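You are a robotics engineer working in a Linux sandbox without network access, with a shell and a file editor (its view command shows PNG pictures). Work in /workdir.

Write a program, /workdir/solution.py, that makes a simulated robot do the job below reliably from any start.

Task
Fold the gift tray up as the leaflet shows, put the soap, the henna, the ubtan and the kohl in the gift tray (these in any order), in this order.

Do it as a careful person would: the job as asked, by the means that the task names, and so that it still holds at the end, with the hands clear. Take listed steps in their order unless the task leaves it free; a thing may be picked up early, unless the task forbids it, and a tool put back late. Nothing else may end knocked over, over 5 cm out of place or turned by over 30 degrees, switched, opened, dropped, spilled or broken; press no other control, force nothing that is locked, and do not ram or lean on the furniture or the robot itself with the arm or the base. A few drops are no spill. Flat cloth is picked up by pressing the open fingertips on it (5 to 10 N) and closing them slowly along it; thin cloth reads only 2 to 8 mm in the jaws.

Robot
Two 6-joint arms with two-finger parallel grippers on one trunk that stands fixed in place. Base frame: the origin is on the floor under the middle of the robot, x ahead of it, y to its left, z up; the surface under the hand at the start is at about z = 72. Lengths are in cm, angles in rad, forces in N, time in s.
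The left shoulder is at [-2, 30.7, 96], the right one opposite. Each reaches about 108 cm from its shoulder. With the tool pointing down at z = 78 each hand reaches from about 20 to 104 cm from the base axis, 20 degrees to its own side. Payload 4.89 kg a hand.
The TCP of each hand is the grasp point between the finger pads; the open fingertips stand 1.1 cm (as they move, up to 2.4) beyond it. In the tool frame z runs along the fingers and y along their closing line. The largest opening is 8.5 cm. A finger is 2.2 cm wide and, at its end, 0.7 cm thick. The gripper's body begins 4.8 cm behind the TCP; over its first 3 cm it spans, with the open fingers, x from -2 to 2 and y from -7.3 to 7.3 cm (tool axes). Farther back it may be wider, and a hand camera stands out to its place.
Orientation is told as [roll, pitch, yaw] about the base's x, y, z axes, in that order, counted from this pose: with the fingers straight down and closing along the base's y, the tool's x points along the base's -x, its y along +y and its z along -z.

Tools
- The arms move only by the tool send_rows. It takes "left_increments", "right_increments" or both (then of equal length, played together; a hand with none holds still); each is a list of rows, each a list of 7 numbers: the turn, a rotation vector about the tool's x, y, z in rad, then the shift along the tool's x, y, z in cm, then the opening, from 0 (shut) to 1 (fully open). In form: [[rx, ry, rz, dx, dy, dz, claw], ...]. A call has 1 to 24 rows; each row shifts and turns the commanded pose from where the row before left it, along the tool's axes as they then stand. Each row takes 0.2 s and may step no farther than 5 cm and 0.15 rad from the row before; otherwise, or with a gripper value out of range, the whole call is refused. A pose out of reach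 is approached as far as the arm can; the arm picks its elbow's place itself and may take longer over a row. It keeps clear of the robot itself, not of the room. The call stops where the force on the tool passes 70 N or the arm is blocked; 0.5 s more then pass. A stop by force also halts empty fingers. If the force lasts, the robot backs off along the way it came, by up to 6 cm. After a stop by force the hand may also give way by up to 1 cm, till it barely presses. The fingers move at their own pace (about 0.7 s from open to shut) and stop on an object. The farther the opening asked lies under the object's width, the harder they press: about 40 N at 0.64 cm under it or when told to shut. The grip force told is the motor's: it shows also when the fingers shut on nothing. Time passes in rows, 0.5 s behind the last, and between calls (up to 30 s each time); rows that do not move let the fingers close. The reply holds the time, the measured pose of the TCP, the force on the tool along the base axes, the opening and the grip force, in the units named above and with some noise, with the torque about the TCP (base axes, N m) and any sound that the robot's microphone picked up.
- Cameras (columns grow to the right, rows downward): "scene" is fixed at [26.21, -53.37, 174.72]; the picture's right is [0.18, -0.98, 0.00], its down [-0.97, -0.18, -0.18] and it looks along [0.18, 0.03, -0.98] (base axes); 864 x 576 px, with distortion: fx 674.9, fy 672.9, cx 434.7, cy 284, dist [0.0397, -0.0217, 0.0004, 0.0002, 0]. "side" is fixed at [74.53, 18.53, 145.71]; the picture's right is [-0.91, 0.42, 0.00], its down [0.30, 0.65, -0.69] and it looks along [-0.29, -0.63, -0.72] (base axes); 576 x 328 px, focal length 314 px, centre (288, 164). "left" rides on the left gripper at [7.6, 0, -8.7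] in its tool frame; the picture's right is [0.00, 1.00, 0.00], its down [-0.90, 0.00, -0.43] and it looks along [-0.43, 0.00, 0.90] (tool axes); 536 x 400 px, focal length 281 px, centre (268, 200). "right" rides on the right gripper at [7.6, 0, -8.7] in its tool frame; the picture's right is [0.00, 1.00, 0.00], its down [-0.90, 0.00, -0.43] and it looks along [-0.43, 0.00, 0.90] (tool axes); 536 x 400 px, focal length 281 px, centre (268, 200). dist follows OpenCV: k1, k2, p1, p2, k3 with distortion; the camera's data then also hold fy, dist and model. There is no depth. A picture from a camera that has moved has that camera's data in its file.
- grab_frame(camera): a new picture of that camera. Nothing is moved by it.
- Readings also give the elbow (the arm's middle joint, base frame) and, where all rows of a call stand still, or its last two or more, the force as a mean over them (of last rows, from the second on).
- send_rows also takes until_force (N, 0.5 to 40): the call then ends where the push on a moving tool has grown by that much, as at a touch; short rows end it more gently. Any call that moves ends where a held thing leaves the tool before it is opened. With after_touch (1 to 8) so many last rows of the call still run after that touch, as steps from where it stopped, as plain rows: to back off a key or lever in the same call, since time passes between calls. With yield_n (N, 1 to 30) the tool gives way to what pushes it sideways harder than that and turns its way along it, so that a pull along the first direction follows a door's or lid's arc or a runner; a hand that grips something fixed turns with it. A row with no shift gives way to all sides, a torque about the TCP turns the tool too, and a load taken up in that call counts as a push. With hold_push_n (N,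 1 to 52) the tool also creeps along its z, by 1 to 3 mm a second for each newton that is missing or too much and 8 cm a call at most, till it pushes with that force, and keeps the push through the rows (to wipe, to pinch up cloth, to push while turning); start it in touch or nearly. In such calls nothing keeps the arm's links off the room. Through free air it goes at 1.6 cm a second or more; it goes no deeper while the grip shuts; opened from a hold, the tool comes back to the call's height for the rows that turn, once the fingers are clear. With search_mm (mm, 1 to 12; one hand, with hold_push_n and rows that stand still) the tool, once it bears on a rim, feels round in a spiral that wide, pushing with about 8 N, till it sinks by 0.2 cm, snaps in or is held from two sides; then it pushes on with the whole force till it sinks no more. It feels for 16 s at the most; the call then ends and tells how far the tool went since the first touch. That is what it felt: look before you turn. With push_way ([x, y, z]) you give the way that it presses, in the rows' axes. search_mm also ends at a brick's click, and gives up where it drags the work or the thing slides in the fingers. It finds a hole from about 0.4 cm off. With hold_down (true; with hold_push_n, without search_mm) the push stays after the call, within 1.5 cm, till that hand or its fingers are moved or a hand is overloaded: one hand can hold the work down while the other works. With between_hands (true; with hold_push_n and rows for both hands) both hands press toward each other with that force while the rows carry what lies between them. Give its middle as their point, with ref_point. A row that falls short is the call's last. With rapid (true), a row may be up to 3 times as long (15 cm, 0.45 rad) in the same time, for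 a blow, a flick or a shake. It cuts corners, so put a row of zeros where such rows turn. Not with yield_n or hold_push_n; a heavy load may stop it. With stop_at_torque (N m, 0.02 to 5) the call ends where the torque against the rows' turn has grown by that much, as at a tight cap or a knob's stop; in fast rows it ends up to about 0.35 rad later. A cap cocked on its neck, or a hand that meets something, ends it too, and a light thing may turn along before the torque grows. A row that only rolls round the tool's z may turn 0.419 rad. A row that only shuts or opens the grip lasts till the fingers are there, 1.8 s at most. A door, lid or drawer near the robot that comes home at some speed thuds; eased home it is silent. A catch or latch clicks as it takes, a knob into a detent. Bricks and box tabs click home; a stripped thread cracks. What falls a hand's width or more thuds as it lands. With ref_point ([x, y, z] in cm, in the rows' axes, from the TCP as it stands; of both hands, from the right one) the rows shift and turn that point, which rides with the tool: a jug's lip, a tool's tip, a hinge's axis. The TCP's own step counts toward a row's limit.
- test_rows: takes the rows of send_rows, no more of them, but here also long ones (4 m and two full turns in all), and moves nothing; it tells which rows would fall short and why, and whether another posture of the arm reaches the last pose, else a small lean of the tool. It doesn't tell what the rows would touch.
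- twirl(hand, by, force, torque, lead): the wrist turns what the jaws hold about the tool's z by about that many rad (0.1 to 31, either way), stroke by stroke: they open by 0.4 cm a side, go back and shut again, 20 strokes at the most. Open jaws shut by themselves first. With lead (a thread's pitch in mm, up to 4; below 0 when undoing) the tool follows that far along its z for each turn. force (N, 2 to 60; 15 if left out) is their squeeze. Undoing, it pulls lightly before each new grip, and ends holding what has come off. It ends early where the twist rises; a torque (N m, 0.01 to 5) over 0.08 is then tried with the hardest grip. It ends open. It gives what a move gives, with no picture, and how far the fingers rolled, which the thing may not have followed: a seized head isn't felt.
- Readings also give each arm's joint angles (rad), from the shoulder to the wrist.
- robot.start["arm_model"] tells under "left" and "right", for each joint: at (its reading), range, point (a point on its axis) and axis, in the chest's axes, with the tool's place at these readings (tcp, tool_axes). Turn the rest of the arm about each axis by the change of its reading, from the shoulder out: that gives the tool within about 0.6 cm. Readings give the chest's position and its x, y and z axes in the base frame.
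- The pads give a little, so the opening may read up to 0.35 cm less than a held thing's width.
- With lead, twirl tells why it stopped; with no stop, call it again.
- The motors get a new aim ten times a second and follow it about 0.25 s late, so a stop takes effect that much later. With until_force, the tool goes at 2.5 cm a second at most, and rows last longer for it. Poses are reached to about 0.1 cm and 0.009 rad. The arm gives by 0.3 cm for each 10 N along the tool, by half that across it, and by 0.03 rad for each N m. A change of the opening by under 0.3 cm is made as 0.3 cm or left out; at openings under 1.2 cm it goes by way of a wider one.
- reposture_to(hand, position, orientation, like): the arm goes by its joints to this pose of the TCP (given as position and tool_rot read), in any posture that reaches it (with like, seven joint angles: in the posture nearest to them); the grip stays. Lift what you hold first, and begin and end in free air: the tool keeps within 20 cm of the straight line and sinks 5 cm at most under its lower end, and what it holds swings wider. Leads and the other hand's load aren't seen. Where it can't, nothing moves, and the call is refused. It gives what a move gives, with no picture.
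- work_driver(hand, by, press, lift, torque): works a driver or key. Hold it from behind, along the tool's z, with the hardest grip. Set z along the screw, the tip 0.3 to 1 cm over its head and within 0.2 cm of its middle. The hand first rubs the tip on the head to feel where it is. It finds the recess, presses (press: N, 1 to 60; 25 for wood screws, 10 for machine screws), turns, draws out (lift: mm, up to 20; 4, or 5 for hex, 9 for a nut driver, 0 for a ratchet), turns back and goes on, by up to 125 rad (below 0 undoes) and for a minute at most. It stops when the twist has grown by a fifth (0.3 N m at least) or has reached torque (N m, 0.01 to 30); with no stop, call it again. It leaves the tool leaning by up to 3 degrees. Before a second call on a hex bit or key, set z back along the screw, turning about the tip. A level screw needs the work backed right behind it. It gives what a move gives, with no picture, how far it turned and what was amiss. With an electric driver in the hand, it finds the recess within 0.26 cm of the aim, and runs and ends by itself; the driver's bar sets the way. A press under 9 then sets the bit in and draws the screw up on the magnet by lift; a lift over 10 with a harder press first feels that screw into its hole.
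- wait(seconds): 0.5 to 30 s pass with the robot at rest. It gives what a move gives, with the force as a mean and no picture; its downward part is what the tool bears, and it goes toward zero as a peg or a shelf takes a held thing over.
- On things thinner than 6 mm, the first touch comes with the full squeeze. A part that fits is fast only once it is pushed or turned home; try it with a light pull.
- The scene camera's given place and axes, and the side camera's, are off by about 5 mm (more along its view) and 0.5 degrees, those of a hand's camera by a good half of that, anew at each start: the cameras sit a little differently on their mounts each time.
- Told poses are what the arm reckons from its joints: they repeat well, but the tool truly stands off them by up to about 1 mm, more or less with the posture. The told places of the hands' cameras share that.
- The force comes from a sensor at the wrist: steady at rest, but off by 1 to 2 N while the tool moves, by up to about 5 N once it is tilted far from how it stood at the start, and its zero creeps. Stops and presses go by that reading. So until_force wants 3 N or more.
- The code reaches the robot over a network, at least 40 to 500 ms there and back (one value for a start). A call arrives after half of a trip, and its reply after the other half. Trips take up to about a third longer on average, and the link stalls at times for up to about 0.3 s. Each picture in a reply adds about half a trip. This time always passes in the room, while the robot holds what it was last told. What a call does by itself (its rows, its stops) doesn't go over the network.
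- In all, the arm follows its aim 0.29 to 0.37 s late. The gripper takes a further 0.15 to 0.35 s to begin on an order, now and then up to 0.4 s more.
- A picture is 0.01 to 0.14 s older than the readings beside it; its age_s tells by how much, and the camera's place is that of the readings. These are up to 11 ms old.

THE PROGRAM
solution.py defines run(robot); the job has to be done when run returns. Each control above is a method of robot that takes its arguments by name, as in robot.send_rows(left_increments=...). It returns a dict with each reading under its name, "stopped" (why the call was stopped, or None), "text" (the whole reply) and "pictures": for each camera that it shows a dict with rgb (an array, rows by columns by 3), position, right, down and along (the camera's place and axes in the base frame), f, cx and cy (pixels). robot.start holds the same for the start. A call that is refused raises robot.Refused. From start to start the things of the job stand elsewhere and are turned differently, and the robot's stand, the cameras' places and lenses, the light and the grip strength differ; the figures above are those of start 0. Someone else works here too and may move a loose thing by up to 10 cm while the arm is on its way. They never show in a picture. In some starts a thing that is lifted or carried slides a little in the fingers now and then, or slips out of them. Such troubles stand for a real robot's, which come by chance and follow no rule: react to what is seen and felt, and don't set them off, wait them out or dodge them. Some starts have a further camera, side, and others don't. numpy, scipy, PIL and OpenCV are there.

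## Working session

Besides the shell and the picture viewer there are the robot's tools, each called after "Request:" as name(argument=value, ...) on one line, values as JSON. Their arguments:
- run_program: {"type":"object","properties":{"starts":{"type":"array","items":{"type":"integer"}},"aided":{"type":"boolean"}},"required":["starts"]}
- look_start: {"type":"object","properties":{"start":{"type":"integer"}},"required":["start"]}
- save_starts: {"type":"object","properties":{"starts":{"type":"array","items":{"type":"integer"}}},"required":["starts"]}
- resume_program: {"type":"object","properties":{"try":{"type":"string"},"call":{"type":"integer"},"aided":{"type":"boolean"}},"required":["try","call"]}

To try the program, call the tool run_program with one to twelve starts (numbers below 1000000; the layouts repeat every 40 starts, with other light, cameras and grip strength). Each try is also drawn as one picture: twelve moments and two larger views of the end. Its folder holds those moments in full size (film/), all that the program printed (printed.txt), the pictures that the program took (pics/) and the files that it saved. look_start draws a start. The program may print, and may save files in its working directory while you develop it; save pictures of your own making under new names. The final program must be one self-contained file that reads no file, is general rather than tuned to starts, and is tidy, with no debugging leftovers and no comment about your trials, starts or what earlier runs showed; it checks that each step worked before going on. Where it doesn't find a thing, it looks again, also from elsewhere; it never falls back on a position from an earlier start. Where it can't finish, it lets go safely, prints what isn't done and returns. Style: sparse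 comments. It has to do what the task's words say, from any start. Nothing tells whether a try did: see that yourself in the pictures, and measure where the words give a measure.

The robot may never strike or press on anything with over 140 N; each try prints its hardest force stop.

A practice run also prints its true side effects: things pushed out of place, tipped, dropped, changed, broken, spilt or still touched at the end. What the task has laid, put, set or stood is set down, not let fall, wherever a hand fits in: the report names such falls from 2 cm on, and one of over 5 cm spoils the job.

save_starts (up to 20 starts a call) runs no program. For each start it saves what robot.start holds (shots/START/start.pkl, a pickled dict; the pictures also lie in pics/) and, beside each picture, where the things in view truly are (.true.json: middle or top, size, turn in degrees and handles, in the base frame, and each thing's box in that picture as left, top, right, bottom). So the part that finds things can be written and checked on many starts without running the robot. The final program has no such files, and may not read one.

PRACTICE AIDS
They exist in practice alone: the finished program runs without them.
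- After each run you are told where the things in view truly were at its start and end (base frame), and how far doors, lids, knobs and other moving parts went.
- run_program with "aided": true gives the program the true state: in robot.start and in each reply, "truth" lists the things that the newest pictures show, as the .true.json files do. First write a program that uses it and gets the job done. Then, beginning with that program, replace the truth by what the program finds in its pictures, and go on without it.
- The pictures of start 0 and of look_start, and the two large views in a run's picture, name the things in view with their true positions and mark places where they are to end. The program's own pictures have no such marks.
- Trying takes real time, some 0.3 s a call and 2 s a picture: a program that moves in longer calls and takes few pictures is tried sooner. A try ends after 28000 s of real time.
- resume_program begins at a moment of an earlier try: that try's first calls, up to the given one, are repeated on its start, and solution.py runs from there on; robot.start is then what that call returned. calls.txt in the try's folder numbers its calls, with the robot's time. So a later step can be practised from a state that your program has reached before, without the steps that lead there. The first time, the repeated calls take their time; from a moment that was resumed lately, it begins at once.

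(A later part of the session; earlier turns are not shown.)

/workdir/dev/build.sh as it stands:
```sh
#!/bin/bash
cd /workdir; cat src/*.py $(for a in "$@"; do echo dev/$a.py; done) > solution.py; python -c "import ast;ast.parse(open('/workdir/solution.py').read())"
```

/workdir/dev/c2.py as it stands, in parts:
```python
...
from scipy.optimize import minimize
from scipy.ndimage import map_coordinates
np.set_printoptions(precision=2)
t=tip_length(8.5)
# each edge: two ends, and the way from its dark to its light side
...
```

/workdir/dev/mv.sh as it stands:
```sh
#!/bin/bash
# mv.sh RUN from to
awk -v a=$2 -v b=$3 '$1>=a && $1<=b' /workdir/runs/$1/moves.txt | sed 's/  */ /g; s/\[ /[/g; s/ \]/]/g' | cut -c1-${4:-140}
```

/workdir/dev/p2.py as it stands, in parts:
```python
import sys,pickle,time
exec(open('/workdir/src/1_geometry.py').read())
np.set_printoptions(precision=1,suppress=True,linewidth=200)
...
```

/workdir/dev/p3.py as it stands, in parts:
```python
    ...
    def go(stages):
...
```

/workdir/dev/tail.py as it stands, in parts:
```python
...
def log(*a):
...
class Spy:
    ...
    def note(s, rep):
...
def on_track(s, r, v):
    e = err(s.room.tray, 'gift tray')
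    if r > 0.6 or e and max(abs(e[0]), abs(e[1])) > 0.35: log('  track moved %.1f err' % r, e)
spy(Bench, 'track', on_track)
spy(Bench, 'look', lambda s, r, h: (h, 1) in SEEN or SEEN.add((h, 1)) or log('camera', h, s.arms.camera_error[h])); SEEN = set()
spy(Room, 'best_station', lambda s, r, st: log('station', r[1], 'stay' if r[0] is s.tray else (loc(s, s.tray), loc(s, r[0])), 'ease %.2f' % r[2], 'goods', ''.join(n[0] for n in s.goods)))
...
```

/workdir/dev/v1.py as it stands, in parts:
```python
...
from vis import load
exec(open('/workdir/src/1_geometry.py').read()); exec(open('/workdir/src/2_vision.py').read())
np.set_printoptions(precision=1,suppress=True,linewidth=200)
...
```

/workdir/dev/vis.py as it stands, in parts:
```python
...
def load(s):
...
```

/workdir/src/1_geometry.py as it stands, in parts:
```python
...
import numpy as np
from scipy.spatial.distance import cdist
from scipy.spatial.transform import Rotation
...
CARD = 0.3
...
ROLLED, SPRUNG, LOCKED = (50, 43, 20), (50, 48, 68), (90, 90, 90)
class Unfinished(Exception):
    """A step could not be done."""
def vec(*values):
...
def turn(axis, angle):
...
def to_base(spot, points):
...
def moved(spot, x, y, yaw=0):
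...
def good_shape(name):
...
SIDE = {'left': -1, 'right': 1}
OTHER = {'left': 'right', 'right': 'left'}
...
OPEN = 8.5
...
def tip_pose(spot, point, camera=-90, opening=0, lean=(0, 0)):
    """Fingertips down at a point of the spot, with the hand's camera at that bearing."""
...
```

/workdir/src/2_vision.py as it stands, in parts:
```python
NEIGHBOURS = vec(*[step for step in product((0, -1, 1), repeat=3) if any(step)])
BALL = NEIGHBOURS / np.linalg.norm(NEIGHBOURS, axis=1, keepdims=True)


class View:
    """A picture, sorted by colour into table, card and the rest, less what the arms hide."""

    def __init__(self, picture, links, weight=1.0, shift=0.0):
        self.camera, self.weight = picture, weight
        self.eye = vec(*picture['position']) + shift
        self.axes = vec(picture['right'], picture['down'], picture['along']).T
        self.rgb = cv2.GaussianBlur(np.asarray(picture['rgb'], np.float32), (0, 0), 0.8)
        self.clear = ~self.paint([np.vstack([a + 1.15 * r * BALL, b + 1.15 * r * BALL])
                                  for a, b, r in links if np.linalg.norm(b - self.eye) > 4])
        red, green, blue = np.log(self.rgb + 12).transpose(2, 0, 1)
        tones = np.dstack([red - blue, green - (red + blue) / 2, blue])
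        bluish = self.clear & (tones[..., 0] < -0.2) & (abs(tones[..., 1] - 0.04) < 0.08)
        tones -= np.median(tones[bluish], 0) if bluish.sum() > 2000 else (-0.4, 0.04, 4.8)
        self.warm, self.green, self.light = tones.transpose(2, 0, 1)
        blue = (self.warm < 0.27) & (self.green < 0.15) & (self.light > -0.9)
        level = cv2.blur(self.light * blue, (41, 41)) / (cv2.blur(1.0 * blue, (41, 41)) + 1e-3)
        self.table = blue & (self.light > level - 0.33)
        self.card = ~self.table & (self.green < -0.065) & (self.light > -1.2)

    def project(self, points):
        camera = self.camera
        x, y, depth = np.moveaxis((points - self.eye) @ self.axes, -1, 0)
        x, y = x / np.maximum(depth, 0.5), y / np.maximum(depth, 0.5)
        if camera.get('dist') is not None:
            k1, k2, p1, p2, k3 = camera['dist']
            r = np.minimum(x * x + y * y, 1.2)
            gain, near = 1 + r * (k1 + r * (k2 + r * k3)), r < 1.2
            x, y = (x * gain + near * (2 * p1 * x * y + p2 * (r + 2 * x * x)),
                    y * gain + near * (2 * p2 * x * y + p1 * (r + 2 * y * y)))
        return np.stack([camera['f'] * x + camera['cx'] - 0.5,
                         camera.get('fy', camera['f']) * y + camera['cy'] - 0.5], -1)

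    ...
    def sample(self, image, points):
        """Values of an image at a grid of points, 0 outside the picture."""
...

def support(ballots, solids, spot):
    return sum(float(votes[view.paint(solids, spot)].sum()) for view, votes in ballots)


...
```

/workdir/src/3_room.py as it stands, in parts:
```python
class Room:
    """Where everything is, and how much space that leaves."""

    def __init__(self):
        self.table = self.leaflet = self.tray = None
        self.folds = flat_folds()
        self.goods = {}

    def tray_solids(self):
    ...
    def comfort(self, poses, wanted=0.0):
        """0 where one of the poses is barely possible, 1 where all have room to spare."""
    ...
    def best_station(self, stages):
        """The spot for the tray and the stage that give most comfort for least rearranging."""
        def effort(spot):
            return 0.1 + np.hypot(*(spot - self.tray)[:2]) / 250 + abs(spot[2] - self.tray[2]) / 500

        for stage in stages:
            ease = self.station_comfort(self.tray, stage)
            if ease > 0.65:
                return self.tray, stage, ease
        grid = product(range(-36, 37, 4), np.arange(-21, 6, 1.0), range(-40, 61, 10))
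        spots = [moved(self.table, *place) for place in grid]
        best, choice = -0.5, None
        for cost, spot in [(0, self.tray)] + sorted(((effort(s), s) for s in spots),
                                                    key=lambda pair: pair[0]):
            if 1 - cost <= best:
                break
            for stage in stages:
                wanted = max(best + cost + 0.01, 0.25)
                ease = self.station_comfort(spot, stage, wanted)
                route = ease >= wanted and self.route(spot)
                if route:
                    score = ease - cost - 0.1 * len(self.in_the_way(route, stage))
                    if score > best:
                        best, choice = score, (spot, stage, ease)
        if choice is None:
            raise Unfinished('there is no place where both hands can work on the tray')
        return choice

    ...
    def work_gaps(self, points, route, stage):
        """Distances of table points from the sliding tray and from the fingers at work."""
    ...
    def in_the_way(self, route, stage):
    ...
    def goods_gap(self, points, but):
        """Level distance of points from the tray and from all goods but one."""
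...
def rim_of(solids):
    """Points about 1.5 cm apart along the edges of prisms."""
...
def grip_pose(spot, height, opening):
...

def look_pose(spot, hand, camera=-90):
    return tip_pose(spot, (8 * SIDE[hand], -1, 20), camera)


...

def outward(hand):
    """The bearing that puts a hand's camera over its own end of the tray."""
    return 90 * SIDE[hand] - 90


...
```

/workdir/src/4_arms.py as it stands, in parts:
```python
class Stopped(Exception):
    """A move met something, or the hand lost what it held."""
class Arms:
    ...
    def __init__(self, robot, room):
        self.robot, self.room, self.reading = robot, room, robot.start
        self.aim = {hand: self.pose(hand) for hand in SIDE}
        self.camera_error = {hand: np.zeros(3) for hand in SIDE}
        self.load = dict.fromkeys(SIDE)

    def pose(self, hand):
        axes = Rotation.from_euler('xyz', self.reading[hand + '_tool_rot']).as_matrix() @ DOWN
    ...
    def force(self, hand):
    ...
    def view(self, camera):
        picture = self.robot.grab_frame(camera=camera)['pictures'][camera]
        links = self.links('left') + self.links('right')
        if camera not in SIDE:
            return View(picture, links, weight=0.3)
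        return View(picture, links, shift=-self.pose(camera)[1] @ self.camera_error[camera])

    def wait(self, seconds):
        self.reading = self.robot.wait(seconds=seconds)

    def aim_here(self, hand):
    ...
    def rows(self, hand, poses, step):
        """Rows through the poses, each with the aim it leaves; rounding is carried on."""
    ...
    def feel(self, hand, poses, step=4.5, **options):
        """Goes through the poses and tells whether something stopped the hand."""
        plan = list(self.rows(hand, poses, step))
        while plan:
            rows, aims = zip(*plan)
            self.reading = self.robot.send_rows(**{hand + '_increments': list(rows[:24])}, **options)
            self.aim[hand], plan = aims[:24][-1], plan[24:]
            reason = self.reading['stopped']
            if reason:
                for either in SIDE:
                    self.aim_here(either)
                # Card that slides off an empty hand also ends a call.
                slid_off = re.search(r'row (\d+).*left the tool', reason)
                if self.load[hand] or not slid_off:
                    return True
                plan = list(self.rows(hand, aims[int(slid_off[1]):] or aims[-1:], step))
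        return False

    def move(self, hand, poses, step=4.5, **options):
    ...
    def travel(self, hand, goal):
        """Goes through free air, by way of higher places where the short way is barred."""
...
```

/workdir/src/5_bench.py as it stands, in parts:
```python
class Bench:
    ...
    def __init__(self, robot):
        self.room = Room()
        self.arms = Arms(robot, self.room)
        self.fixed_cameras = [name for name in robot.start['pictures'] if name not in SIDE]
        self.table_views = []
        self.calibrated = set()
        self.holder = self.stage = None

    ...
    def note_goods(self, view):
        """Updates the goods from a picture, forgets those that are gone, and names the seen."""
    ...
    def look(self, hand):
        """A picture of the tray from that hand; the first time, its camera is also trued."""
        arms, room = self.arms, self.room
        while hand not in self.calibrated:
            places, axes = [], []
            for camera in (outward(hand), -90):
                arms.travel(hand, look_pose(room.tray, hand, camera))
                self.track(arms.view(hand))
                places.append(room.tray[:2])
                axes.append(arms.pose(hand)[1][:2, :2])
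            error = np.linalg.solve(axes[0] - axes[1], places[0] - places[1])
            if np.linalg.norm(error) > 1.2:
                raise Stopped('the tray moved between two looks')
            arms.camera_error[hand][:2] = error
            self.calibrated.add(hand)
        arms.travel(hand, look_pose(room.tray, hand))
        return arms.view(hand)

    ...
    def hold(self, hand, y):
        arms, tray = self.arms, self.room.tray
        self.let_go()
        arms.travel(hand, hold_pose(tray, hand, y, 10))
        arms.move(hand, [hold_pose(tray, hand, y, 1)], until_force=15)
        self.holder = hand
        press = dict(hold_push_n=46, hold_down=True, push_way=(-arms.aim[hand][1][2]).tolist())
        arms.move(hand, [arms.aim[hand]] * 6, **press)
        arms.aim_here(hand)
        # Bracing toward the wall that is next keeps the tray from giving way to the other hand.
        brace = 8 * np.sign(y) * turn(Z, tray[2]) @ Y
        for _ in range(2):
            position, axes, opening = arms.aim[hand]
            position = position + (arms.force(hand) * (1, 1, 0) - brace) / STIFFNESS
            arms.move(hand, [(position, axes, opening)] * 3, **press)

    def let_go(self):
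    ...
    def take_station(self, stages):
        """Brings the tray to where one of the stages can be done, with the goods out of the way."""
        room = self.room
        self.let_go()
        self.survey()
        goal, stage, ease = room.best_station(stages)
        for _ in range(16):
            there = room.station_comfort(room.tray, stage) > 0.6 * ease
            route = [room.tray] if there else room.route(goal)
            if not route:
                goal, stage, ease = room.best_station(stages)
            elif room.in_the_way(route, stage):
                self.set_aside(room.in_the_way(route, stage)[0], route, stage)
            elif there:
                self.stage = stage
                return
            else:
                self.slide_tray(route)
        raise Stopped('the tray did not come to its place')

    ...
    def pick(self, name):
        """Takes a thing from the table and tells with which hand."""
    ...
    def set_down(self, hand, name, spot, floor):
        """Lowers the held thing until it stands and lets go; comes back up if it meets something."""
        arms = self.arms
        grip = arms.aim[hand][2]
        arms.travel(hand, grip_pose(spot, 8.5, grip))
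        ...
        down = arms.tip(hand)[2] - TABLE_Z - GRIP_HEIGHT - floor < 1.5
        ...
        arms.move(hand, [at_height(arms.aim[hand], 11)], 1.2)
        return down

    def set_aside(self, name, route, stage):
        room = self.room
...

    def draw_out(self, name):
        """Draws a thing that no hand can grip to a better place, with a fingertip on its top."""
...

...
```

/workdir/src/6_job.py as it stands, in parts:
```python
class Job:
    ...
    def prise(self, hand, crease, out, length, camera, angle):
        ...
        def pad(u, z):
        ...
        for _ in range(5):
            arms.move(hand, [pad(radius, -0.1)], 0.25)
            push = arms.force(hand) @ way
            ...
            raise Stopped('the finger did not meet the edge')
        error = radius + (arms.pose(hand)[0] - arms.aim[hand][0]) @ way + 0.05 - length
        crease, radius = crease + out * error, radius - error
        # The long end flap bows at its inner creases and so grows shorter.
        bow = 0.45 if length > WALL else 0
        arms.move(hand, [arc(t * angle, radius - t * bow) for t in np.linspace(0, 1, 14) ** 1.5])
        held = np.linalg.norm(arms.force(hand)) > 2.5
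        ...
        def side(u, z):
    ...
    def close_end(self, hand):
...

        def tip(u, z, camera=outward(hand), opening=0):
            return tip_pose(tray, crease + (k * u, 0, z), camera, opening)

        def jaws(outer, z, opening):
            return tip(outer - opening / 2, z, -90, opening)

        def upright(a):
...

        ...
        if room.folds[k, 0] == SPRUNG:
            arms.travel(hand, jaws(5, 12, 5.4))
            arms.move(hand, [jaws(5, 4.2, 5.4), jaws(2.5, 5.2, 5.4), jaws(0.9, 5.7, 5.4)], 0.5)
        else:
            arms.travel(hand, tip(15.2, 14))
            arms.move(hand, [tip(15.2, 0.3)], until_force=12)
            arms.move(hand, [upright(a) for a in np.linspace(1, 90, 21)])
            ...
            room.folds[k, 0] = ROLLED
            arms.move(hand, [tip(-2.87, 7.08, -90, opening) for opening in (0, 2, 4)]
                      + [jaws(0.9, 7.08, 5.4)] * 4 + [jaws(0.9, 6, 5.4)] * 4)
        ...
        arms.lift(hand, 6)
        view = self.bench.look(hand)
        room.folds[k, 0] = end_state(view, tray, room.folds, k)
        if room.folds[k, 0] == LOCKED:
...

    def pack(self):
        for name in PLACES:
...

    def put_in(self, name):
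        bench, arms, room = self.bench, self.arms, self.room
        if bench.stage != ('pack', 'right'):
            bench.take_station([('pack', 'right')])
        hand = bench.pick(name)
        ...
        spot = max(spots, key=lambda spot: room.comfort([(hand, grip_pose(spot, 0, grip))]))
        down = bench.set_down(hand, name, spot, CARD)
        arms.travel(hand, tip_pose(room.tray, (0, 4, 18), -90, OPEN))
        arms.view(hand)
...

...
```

```bash
cd /workdir && dev/mv.sh 041_start14 21 46 | grep -E "hold|prise"; python - <<'E'
def sub(p,*pairs):
    s=open(p).read()
    for a,b in pairs:
        if isinstance(a,tuple): a=s[s.index(a[0]):s.index(a[1],s.index(a[0]))]
        assert s.count(a)==1,(p,a,s.count(a))
        s=s.replace(a,b)
    open(p,'w').write(s)
open('dev/ed.py','w').write('''def sub(p,*pairs):
    p='/workdir/'+p; s=open(p).read()
    for a,b in pairs:
        if isinstance(a,tuple): a=s[s.index(a[0]):s.index(a[1],s.index(a[0])) if a[1] else None]
        assert s.count(a)==1,(p,a,s.count(a))
        s=s.replace(a,b)
    open(p,'w').write(s)
''')
sub('src/1_geometry.py',("from scipy.spatial.distance","from scipy.ndimage import map_coordinates\nfrom scipy.optimize import minimize\nfrom scipy.spatial.distance"))
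sub('src/2_vision.py',
("""    def __init__(self, picture, links, weight=1.0, shift=0.0):
        self.camera, self.weight = picture, weight
        self.eye = vec(*picture['position']) + shift
        self.axes = vec(picture['right'], picture['down'], picture['along']).T
""","""    def __init__(self, picture, links, weight=1.0):
        self.camera, self.weight = picture, weight
        self.mount(np.zeros(6))
"""),
("    def project(self","""    def mount(self, error):
        \"\"\"Sets the camera off its told place by a shift and a turn in its own axes.\"\"\"
        axes = vec(*[self.camera[name] for name in ('right', 'down', 'along')]).T
        self.eye = self.camera['position'] + axes @ error[:3]
        self.axes = axes @ turn(error[3:], 1)

    def project(self"""),
("""BALL = NEIGHBOURS / np.linalg.norm(NEIGHBOURS, axis=1, keepdims=True)
""","""BALL = NEIGHBOURS / np.linalg.norm(NEIGHBOURS, axis=1, keepdims=True)
# Edges of an open finger in tool axes: two ends, and the way from the dark to the light side.
PAD_EDGES = vec(((1.1, 4.45, 0.67), (1.1, 4.9, 0.67), Z), ((0.7, 4.25, 0.88), (-0.7, 4.25, 0.88), Z),
                ((-1.1, 4.31, 0.42), (-1.1, 4.31, -2.38), -Y), ((1.1, 4.43, 0.52), (1.1, 4.43, -2.48), Y),
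                ((1.1, 4.97, -1.08), (1.1, 4.97, -2.48), -Y), ((1.1, 4.45, -2.76), (1.1, 4.9, -2.76), Z))
"""),
("def support(ballots","""def mount_error(view, pose):
    \"\"\"How a hand's camera sits off its told place, from where it shows the open fingers.\"\"\"
    edges = np.vstack([PAD_EDGES, PAD_EDGES * (1, -1, 1)]) @ pose[1].T
    points = pose[0] + np.linspace(edges[:, 0], edges[:, 1], 12).reshape(-1, 3)
    across = np.tile(edges[:, 2], (12, 1))
    shade = np.log(view.rgb.sum(2) + 30)

    def misfit(error):
        view.mount(error)
        dark, light = (map_coordinates(shade, view.project(points + k * across).T[::-1], order=1)
                       for k in (-0.035, 0.035))
        return 0.004 * error[3:] @ error[3:] - np.tanh(2 * (light - dark)).mean()

    shifts = vec(*product(np.arange(-1, 1.05, 0.1), repeat=3))
    dark, light = (view.sample(shade, points + k * across - shifts[:, None] @ view.axes.T)
                   for k in (-0.1, 0.1))
    rough = shifts[np.tanh(2.5 * (light - dark)).mean(1).argmax()]
    return minimize(misfit, vec(*rough, 0, 0, 0), options=dict(eps=0.002, maxiter=40)).x


def support(ballots"""))
sub('src/4_arms.py',
("        self.camera_error = {hand: np.zeros(3) for hand in SIDE}\n","        self.mount_errors = {hand: [] for hand in SIDE}\n"),
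("        return View(picture, links, shift=-self.pose(camera)[1] @ self.camera_error[camera])\n",
"""        view, errors = View(picture, links), self.mount_errors[camera]
        if len(errors) < 5 and self.pose(camera)[2] > OPEN - 0.06:
            errors.append(mount_error(view, self.pose(camera)))
        view.mount(np.median(errors or [np.zeros(6)], 0))
        return view
"""))
sub('src/5_bench.py',
(('        """A picture of the tray from that hand;',"        arms.travel(hand, look_pose(room.tray, hand))"),""),
("""        arms.travel(hand, look_pose(room.tray, hand))
        return arms.view(hand)""","""        self.arms.travel(hand, look_pose(self.room.tray, hand))
        return self.arms.view(hand)"""))
sub('src/3_room.py',
(("def look_pose","def outward"),'''def look_pose(spot, hand):
    return tip_pose(spot, (8 * SIDE[hand], -1, 20))


def hold_pose(spot, hand, y, height):
    """The holding hand turns its narrow side to the wall that stands or swings in next to it."""
    x, lean, camera = (4.5, 25, -90) if y else (3, 12, outward(hand))
    return tip_pose(spot, (SIDE[hand] * x, y, height), camera, lean=(SIDE[hand] * lean, 0))


'''))
sub('src/6_job.py',
(("            arms.travel(hand, jaws(5, 12, 5.4))","        else:\n            arms.travel(hand, tip(15.2, 14))"),
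"""            arms.travel(hand, jaws(5, 13, OPEN))
            arms.move(hand, [jaws(5, 3.6, OPEN)], until_force=12)
            arms.move(hand, [jaws(2.4, 4.6, OPEN), jaws(0.3, 5, OPEN), jaws(0.2, 6.8, OPEN, 15)]
                      + [jaws(0.1, 6.4, 5.4, 15)] * 4, 0.6)
"""),
("""        def tip(u, z, camera=outward(hand), opening=0):
            return tip_pose(tray, crease + (k * u, 0, z), camera, opening)

        def jaws(outer, z, opening):
            return tip(outer - opening / 2, z, -90, opening)
""","""        def tip(u, z):
            return tip_pose(tray, crease + (k * u, 0, z), outward(hand))

        def jaws(outer, z, opening, lean=0):
            point = crease + (k * (outer - opening / 2), 0, z)
            return tip_pose(tray, point, -90, opening, (k * lean, 0))
"""),
(("            arms.move(hand, [tip(-2.87","        view = self.bench.look(hand)\n        room.folds[k, 0] = end"),
"""            arms.move(hand, [jaws(opening / 2 - 2.87, 7.08, opening) for opening in (0, 2, 4)]
                      + [jaws(0.9, 7.08, 5.4)] * 4 + [jaws(0.9, 6, 5.4)] * 4)
        # The jaws rise as they close, which lifts the tabs over the floor.
        pinch = ((0.3, 5.5, 5), (0.2, 4.5, 4.4), (0.2, 3.2, 3.8), (0.2, 2, 3.3), (0.2, 2.2, 2.6),
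                 (0.2, 2.45, 2), (0.2, 2.7, 1.4), (0.15, 3.1, 0.8), (-0.2, 3.1, 0))
        arms.move(hand, [jaws(*stop) for stop in pinch for _ in range(5)])
        room.folds[k, 0] = SPRUNG
        if 0.7 < arms.pose(hand)[2] < 1.15:
            self.lock_tabs(hand, jaws)
        arms.move(hand, [(*arms.aim[hand][:2], 3.6)] * 4 + [jaws(1.5, 11, 3.6)], 2)
"""),
("    def pack(self)",'''    def lock_tabs(self, hand, jaws):
        """Pushing down in the pinch starts the tabs in their slots; a press on top seats them."""
        arms, clicks = self.arms, self.arms.clicks
        for z in np.arange(1.6, -0.5, -0.4):
            if arms.force(hand)[2] < 48:
                arms.move(hand, [jaws(-0.3, z, 0)], 0.15)
            if z < 1:
                arms.wait(3)
            if arms.clicks > clicks:
                break
        arms.move(hand, [(*arms.pose(hand)[:2], 0)], 0.3)
        arms.move(hand, [(*arms.aim[hand][:2], 3.6)] * 5 + [jaws(1.5, 10, 3.6)], 2)
        arms.move(hand, [jaws(-0.6, 10, 0)] * 5 + [jaws(-0.6, 7.3, 0)])
        for push in (25, 10, 10, 8):
            if not arms.feel(hand, [jaws(-0.6, 4.2, 0)], 0.1, until_force=push) or arms.clicks > clicks:
                break
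        arms.move(hand, [jaws(-0.6, 10, 0)], 2)

    def pack(self)'''),
("        error = radius + (arms.pose(hand)[0] - arms.aim[hand][0]) @ way + 0.05 - length\n","        error = radius + (arms.pose(hand)[0] - arms.aim[hand][0]) @ way + 0.12 - length\n"))
sub('src/6_job.py',(("        for push in (25, 10, 10, 8):","        arms.move(hand, [jaws(-0.6, 10, 0)], 2)"),
"""        for z in np.arange(6, 4.3, -0.2):
            arms.move(hand, [jaws(-0.6, z, 0)], 0.2)
            if arms.force(hand)[2] > (22 if arms.clicks > clicks else 48):
                break
"""))
sub('src/4_arms.py',
("        self.load = dict.fromkeys(SIDE)\n","        self.load = dict.fromkeys(SIDE)\n        self.clicks = 0\n"),
("""    def wait(self, seconds):
        self.reading = self.robot.wait(seconds=seconds)
""","""    def note(self, reading):
        self.reading = reading
        self.clicks += 'click' in reading['text']

    def wait(self, seconds):
        self.note(self.robot.wait(seconds=seconds))
"""),
("self.reading = self.robot.send_rows(**{hand + '_increments': list(rows[:24])}, **options)","self.note(self.robot.send_rows(**{hand + '_increments': list(rows[:24])}, **options))"))
sub('dev/tail.py',("s.arms.camera_error[h]","np.array(s.arms.mount_errors[h]).round(2).tolist()"),("max(abs(e[0]), abs(e[1])) > 0.35","max(abs(e[0]), abs(e[1])) > 0.25"))
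E
dev/build.sh tail; cat dev/p3.py; time python dev/p3.py 2>&1 | cut -c1-200
```

```text
21 hold 881 r tip [4.5 1.84 1.01] F [-1.1 0.5 0.] w 0.0 30.4 oF [0. 1. 0.] 
22 hold 884 r tip [4.53 1.86 0.3] F [-10.3 -8.3 44.1] w 0.0 30.1 oF [0. 0. 0.] 
23 hold 891 r tip [4.53 1.85 0.31] F [-2.6 10.1 41.6] w 0.0 30.0 oF [0. 0. 0.] 
24 hold 891 r tip [4.53 1.85 0.3] F [-0.3 8. 45.7] w 0.0 30.6 oF [0. 0. 0.] 
28 prise 1141 l tip [-3.58 -9.58 1.08] F [0.1 -0. 0.5] w 8.52 0.2 oF [-0. 7. 46.] 
29 prise 1142 l tip [-3.54 -9.58 0.22] F [-0.4 0.2 0.8] w 8.52 0.0 oF [-0. 8. 46.] stopped in row 7 (left hand): the force on the tool chang
30 prise 1149 l tip [-3.47 -8.63 0.19] F [1.1 -6.3 1.] w 8.52 0.1 oF [-0. 8. 46.] 
31 prise 1149 l tip [-3.48 -8.61 0.17] F [1.7 -13. 0.3] w 8.56 0.1 oF [-0. 8. 46.] 
32 prise 1160 l tip [-3.5 -7.38 3.41] F [-0.6 0. 0.] w 8.52 0.1 oF [-0. 7. 46.] 
34 prise 1163 l tip [-3.53 -9.7 2.1] F [-0.2 0.2 -0.1] w 8.52 0.1 oF [-0. 7. 46.] 
35 prise 1165 l tip [-3.4 -9.63 7.83] F [-0. -0.1 0.] w 8.52 0.2 oF [-1. 7. 46.] 
39 prise 1141 l tip [-3.41 -9.67 1.] F [-0.3 -0.1 0.9] w 8.52 0.0 oF [-0. 6. 46.] 
40 prise 1142 l tip [-3.42 -9.63 0.23] F [-0.1 0.2 0.8] w 8.52 0.2 oF [-0. 7. 46.] stopped in row 7 (left hand): the force on the tool chang
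41 prise 1149 l tip [-3.53 -8.57 0.19] F [0.8 -4.4 1.4] w 8.52 0.0 oF [-0. 7. 46.] 
42 prise 1149 l tip [-3.52 -8.54 0.18] F [0.9 -10.9 1.1] w 8.56 0.3 oF [-1. 7. 46.] 
43 prise 1160 l tip [-3.53 -7.46 3.34] F [-0.2 -6.7 -0.8] w 8.52 0.1 oF [-1. 7. 46.] 
45 prise 1163 l tip [-3.51 -9.59 2.12] F [-0.3 0.2 0.2] w 8.52 0.1 oF [-0. 7. 46.] 
46 prise 1165 l tip [-3.56 -9.64 7.85] F [-0.3 -0.5 0.1] w 8.52 0.1 oF [-1. 6. 46.] 
import sys,pickle,time
for f in ('1_geometry','3_room'): exec(open(f'/workdir/src/{f}.py').read())
np.set_printoptions(precision=0,suppress=True,linewidth=200)
LAY=pickle.load(open('/workdir/dev/layouts.pkl','rb'))
for s in map(int,sys.argv[1:]):
    r=Room(); r.table,r.tray,r.leaflet,r.goods=LAY[s]; t0=time.time()
    msg=' '.join(f"{n[0]}:{g[0][1][0]}{g[0][0]:.1f}" if g else n.upper() for n,p in r.goods.items() for g in [r.grips(n,p)])
    def go(stages):
        global msg
        spot,stage,ease=r.best_station(stages); way=r.in_the_way(r.route(spot),stage)
        msg+=f" | {stage[0][0]}{stage[1][0]} {ease:.1f} "+('stay' if spot is r.tray else '%.0f %.0f %.0f'%(*to_local(r.table,centre(spot))[:2],spot[2]-r.table[2]))+' '+''.join(n[0] for n in way)
        for n in way: del r.goods[n]
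        r.tray=spot; return stage[1]
    try:
        h=go([('walls',h) for h in SIDE]); r.folds[0,-1]=r.folds[0,1]=85
        h=go([('end',h),('end',OTHER[h])]); k=SIDE[h]; r.folds[k,-1]=r.folds[k,1]=90; r.folds[k,0]=(90,90,90)
        h=go([('end',OTHER[h])]); k=SIDE[h]; r.folds[k,-1]=r.folds[k,1]=90; r.folds[k,0]=(90,90,90)
        go([('pack',h)])
    except Unfinished: msg+=' FAIL'
    print(s,msg,round(time.time()-t0),'s')
real	0m0.843s
user	0m0.732s
sys	0m0.072s
```

```bash
cd /workdir && python - <<'E'
import sys; sys.path.insert(0,'dev')
from ed import sub
sub('dev/p3.py',(("        h=go([('end',h),","        go([('pack'"),"""        for g in (h,OTHER[h]): go([('end',g)]); k=SIDE[g]; r.folds[k,-1]=r.folds[k,1]=85
        r.folds[k,0]=LOCKED; go([('end',h)]); r.folds[-k,0]=LOCKED
"""))
sub('src/6_job.py',("np.linspace(0, 1, 14) ** 1.5","np.linspace(0, 1, 24) ** 1.5"),("[pad(radius, -0.1)]","[pad(radius, -0.15)]"))
E
dev/build.sh tail; (python dev/p3.py $(seq 0 14) > /tmp/a.txt & python dev/p3.py $(seq 15 29) > /tmp/b.txt; wait); cat /tmp/a.txt /tmp/b.txt | cut -c1-220
```

```text
0 s:l1.0 h:r1.0 u:r1.0 k:r1.0 | wr 1.0 -20 -8 -40 s | er 1.0 -20 -1 -40  | el 1.0 -32 -5 -40  | er 0.7 stay  | pr 1.0 stay  16 s
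1 s:l1.0 h:r0.9 u:r1.0 k:r1.0 | wr 1.0 -16 -8 -30 s | er 1.0 -12 -3 -30  | el 1.0 -20 -16 -30  | er 1.0 -24 -5 -30  | pr 1.0 stay  21 s
2 s:r1.0 h:r1.0 u:l1.0 k:r1.0 | wl 1.0 -36 -13 -10 su | el 1.0 -32 -13 -10  | er 0.8 -36 -14 10  | el 1.0 -32 -14 10  | pl 1.0 stay  17 s
3 s:l1.0 HENNA u:r1.0 KOHL | wr 1.0 stay  | er 1.0 stay  | el 1.0 -4 -13 -30  | er 1.0 stay  | pr 1.0 -8 -13 -30  1 s
4 s:l1.0 h:r0.7 u:l1.0 k:r1.0 | wl 1.0 -32 -8 10 sh | el 1.0 stay  | er 0.9 -36 -7 10  | el 1.0 -32 -7 10  | pl 1.0 stay  19 s
5 s:l1.0 h:r1.0 u:r1.0 k:r1.0 | wr 0.8 stay  | er 1.0 -8 -18 20  | el 1.0 -12 -18 20  | er 0.8 stay  | pr 1.0 -24 -19 10  2 s
6 s:r1.0 HENNA u:l1.0 KOHL | wr 1.0 -0 -14 0  | er 0.8 stay  | el 1.0 -8 -14 0 u | er 1.0 stay  | pr 1.0 -20 -14 0  18 s
7 s:r1.0 h:r1.0 u:l1.0 k:r1.0 | wr 1.0 -0 -12 30  | er 1.0 -4 -12 30  | el 1.0 -8 -12 30  | er 1.0 stay  | pr 1.0 -20 -15 30  1 s
8 s:l1.0 h:r1.0 u:l1.0 k:r0.9 | wr 1.0 8 -16 20  | er 1.0 0 -16 20  | el 0.7 stay  | er 1.0 stay  | pr 1.0 -16 -17 20  1 s
9 s:r1.0 h:r1.0 u:r0.7 k:r1.0 | wl 1.0 -8 -13 20  | el 1.0 stay  | er 0.8 -0 -11 30  | el 1.0 -4 -14 30  | pl 1.0 -16 -16 30  8 s
10 s:l1.0 h:r1.0 u:r1.0 k:r1.0 | wl 1.0 -12 -12 30 s | el 1.0 stay  | er 1.0 -36 -11 30 u | el 1.0 stay  | pl 1.0 stay  27 s
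11 s:l1.0 h:r0.9 u:l1.0 k:r1.0 | wl 1.0 -36 -12 10 shu | el 1.0 -32 -12 10  | er 0.7 -4 -16 40  | el 1.0 -16 -11 40  | pl 1.0 -28 -11 40  16 s
12 s:l1.0 h:r0.9 u:r1.0 k:r1.0 | wl 1.0 -32 -2 -20 su | el 1.0 stay  | er 0.9 -36 -0 -10  | el 1.0 -32 -0 -10  | pl 1.0 stay  18 s
13 s:r1.0 h:r1.0 u:l1.0 k:r0.9 | wl 1.0 0 -13 10 h | el 1.0 stay  | er 1.0 stay  | el 1.0 stay  | pl 1.0 -4 -13 10  7 s
14 s:l1.0 h:r0.9 u:r1.0 k:r1.0 | wl 1.0 stay  | el 1.0 stay  | er 1.0 stay  | el 1.0 stay  | pl 1.0 stay  0 s
15 s:l1.0 h:r0.9 u:l1.0 k:r1.0 | wl 0.8 stay  | el 1.0 stay  | er 1.0 stay  | el 1.0 stay  | pl 0.8 stay  0 s
16 s:r1.0 h:r1.0 u:l1.0 k:r0.8 | wr 1.0 4 -15 20  | er 1.0 -4 -15 20  | el 0.7 stay  | er 1.0 stay  | pr 1.0 -20 -15 20  3 s
17 s:l1.0 h:r1.0 u:l1.0 k:r1.0 | wl 1.0 stay  | el 1.0 stay  | er 1.0 stay  | el 1.0 stay  | pl 1.0 -12 -17 30  1 s
18 s:r1.0 h:r1.0 u:r1.0 k:r1.0 | wl 1.0 -24 -13 20 u | el 1.0 stay  | er 0.8 -36 -8 10 s | el 1.0 -32 -8 10  | pl 1.0 stay  18 s
19 s:r0.9 h:r1.0 u:l1.0 k:r1.0 | wl 1.0 -28 -8 10 su | el 1.0 stay  | er 0.7 -36 -4 10  | el 1.0 -32 -4 10  | pl 1.0 stay  18 s
20 s:r1.0 h:r0.9 u:r1.0 k:r1.0 | wl 1.0 -12 -14 0  | el 1.0 stay  | er 0.9 -4 -16 30  | el 1.0 -8 -15 30  | pl 1.0 -20 -15 30  8 s
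21 s:r1.0 h:r1.0 u:l1.0 k:r1.0 | wl 1.0 stay u | el 1.0 stay  | er 1.0 stay  | el 1.0 stay  | pl 1.0 -4 -11 10  1 s
22 s:r1.0 HENNA u:l1.0 k:r1.0 | wl 1.0 stay  | el 1.0 stay  | er 1.0 stay  | el 1.0 stay  | pl 1.0 -8 -14 0  1 s
23 s:r1.0 h:r1.0 u:l1.0 k:r1.0 | wr 0.7 stay  | er 1.0 -8 -14 30  | el 1.0 -12 -18 20  | er 1.0 -8 -14 30  | pr 1.0 -24 -17 30  2 s
24 s:r1.0 h:r1.0 u:l1.0 k:r1.0 | wl 1.0 -4 -14 0  | el 1.0 stay s | er 1.0 4 -6 0  | el 1.0 0 -8 0  | pl 1.0 -8 -8 0  2 s
25 s:l0.9 h:r1.0 u:l1.0 k:r1.0 | wl 1.0 -16 -13 30 s | el 1.0 stay  | er 1.0 -36 -5 10 u | el 1.0 -32 -5 10  | pl 1.0 stay  20 s
26 s:l1.0 h:r1.0 u:l1.0 k:r1.0 | wr 1.0 4 -15 20 h | er 1.0 0 -15 20  | el 1.0 -4 -15 20  | er 1.0 stay  | pr 1.0 -16 -15 20  7 s
27 s:r1.0 h:r0.9 u:r1.0 k:r1.0 | wl 1.0 -8 -13 10  | el 1.0 stay  | er 1.0 -4 -9 20  | el 0.9 stay  | pl 1.0 -16 -13 20  3 s
28 s:l1.0 h:r0.9 u:l1.0 k:r1.0 | wl 1.0 -12 -11 -10 u | el 1.0 stay  | er 1.0 -4 -4 -10  | el 1.0 -8 -9 -10  | pl 1.0 -16 -9 -10  11 s
29 s:l1.0 h:r0.9 u:r1.0 k:r0.2 | wr 1.0 -4 -14 -30 h | er 1.0 stay  | el 1.0 -8 -14 -30  | er 1.0 stay  | pr 1.0 stay  9 s
```

```bash
cd /workdir && python - <<'E'
import sys; sys.path.insert(0,'dev')
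from ed import sub
sub('src/3_room.py',("            if ease > 0.65:","            if ease > 0.5:"))
sub('src/5_bench.py',
("        self.calibrated = set()\n",""),
("""        self.let_go()
        self.stage = None
""","""        self.let_go()
        self.stage = None
        for hand in SIDE:
            if arms.reading[hand + '_finger_force'] < 5:
                arms.load[hand] = None
            if arms.load[hand]:
                self.put_by(hand, [self.room.tray], PACKING)
"""),
("self.set_aside(room.in_the_way(route, stage)[0], route, stage)","self.put_by(self.pick(room.in_the_way(route, stage)[0]), route, stage)"),
(("    def set_aside","    def draw_out"),'''    def put_by(self, hand, route, stage):
        """Sets the held thing on a free part of the table, clear of the work to come."""
        arms, room, name = self.arms, self.room, self.arms.load[hand]
        places = vec(*[moved(room.table, x, y) for x in range(-54, 51, 4) for y in range(-22, 21, 4)])
        gaps = room.work_gaps(places * (1, 1, 0), route, stage)
        merit = 3 * np.minimum(gaps, 25) - np.hypot(*(places - arms.tip(hand))[:, :2].T)
        rim = rim_of(good_shape(name))
        for index, yaw in product(np.argsort(-merit), (-90, -45, -135)):
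            spot = places[index] + (0, 0, yaw)
            if (gaps[index] > 7 and room.goods_gap(to_base(spot, rim), name) > 4
                    and room.comfort([(hand, grip_pose(spot, z, OPEN)) for z in (0, 11)]) > 0.6):
                arms.travel(hand, grip_pose(spot, 11, arms.aim[hand][2]))
                self.note_goods(arms.view(hand))
                if room.goods_gap(to_base(spot, rim), name) > 3 and self.set_down(hand, name, spot, 0):
                    room.goods[name] = spot
                    return
        raise Unfinished(f'there is no free place for the {name}')

'''))
sub('src/3_room.py',("class Room:","PACKING = 'pack', 'right'\n\n\nclass Room:"))
sub('src/6_job.py',("""        if bench.stage != ('pack', 'right'):
            bench.take_station([('pack', 'right')])""","""        if bench.stage != PACKING:
            bench.take_station([PACKING])"""),
("""        down = bench.set_down(hand, name, spot, CARD)
""","""        if not bench.set_down(hand, name, spot, CARD):
            raise Stopped('blocked')
"""),("        return down\n","        return True\n"))
E
dev/build.sh tail
```

```text
(no output)
```

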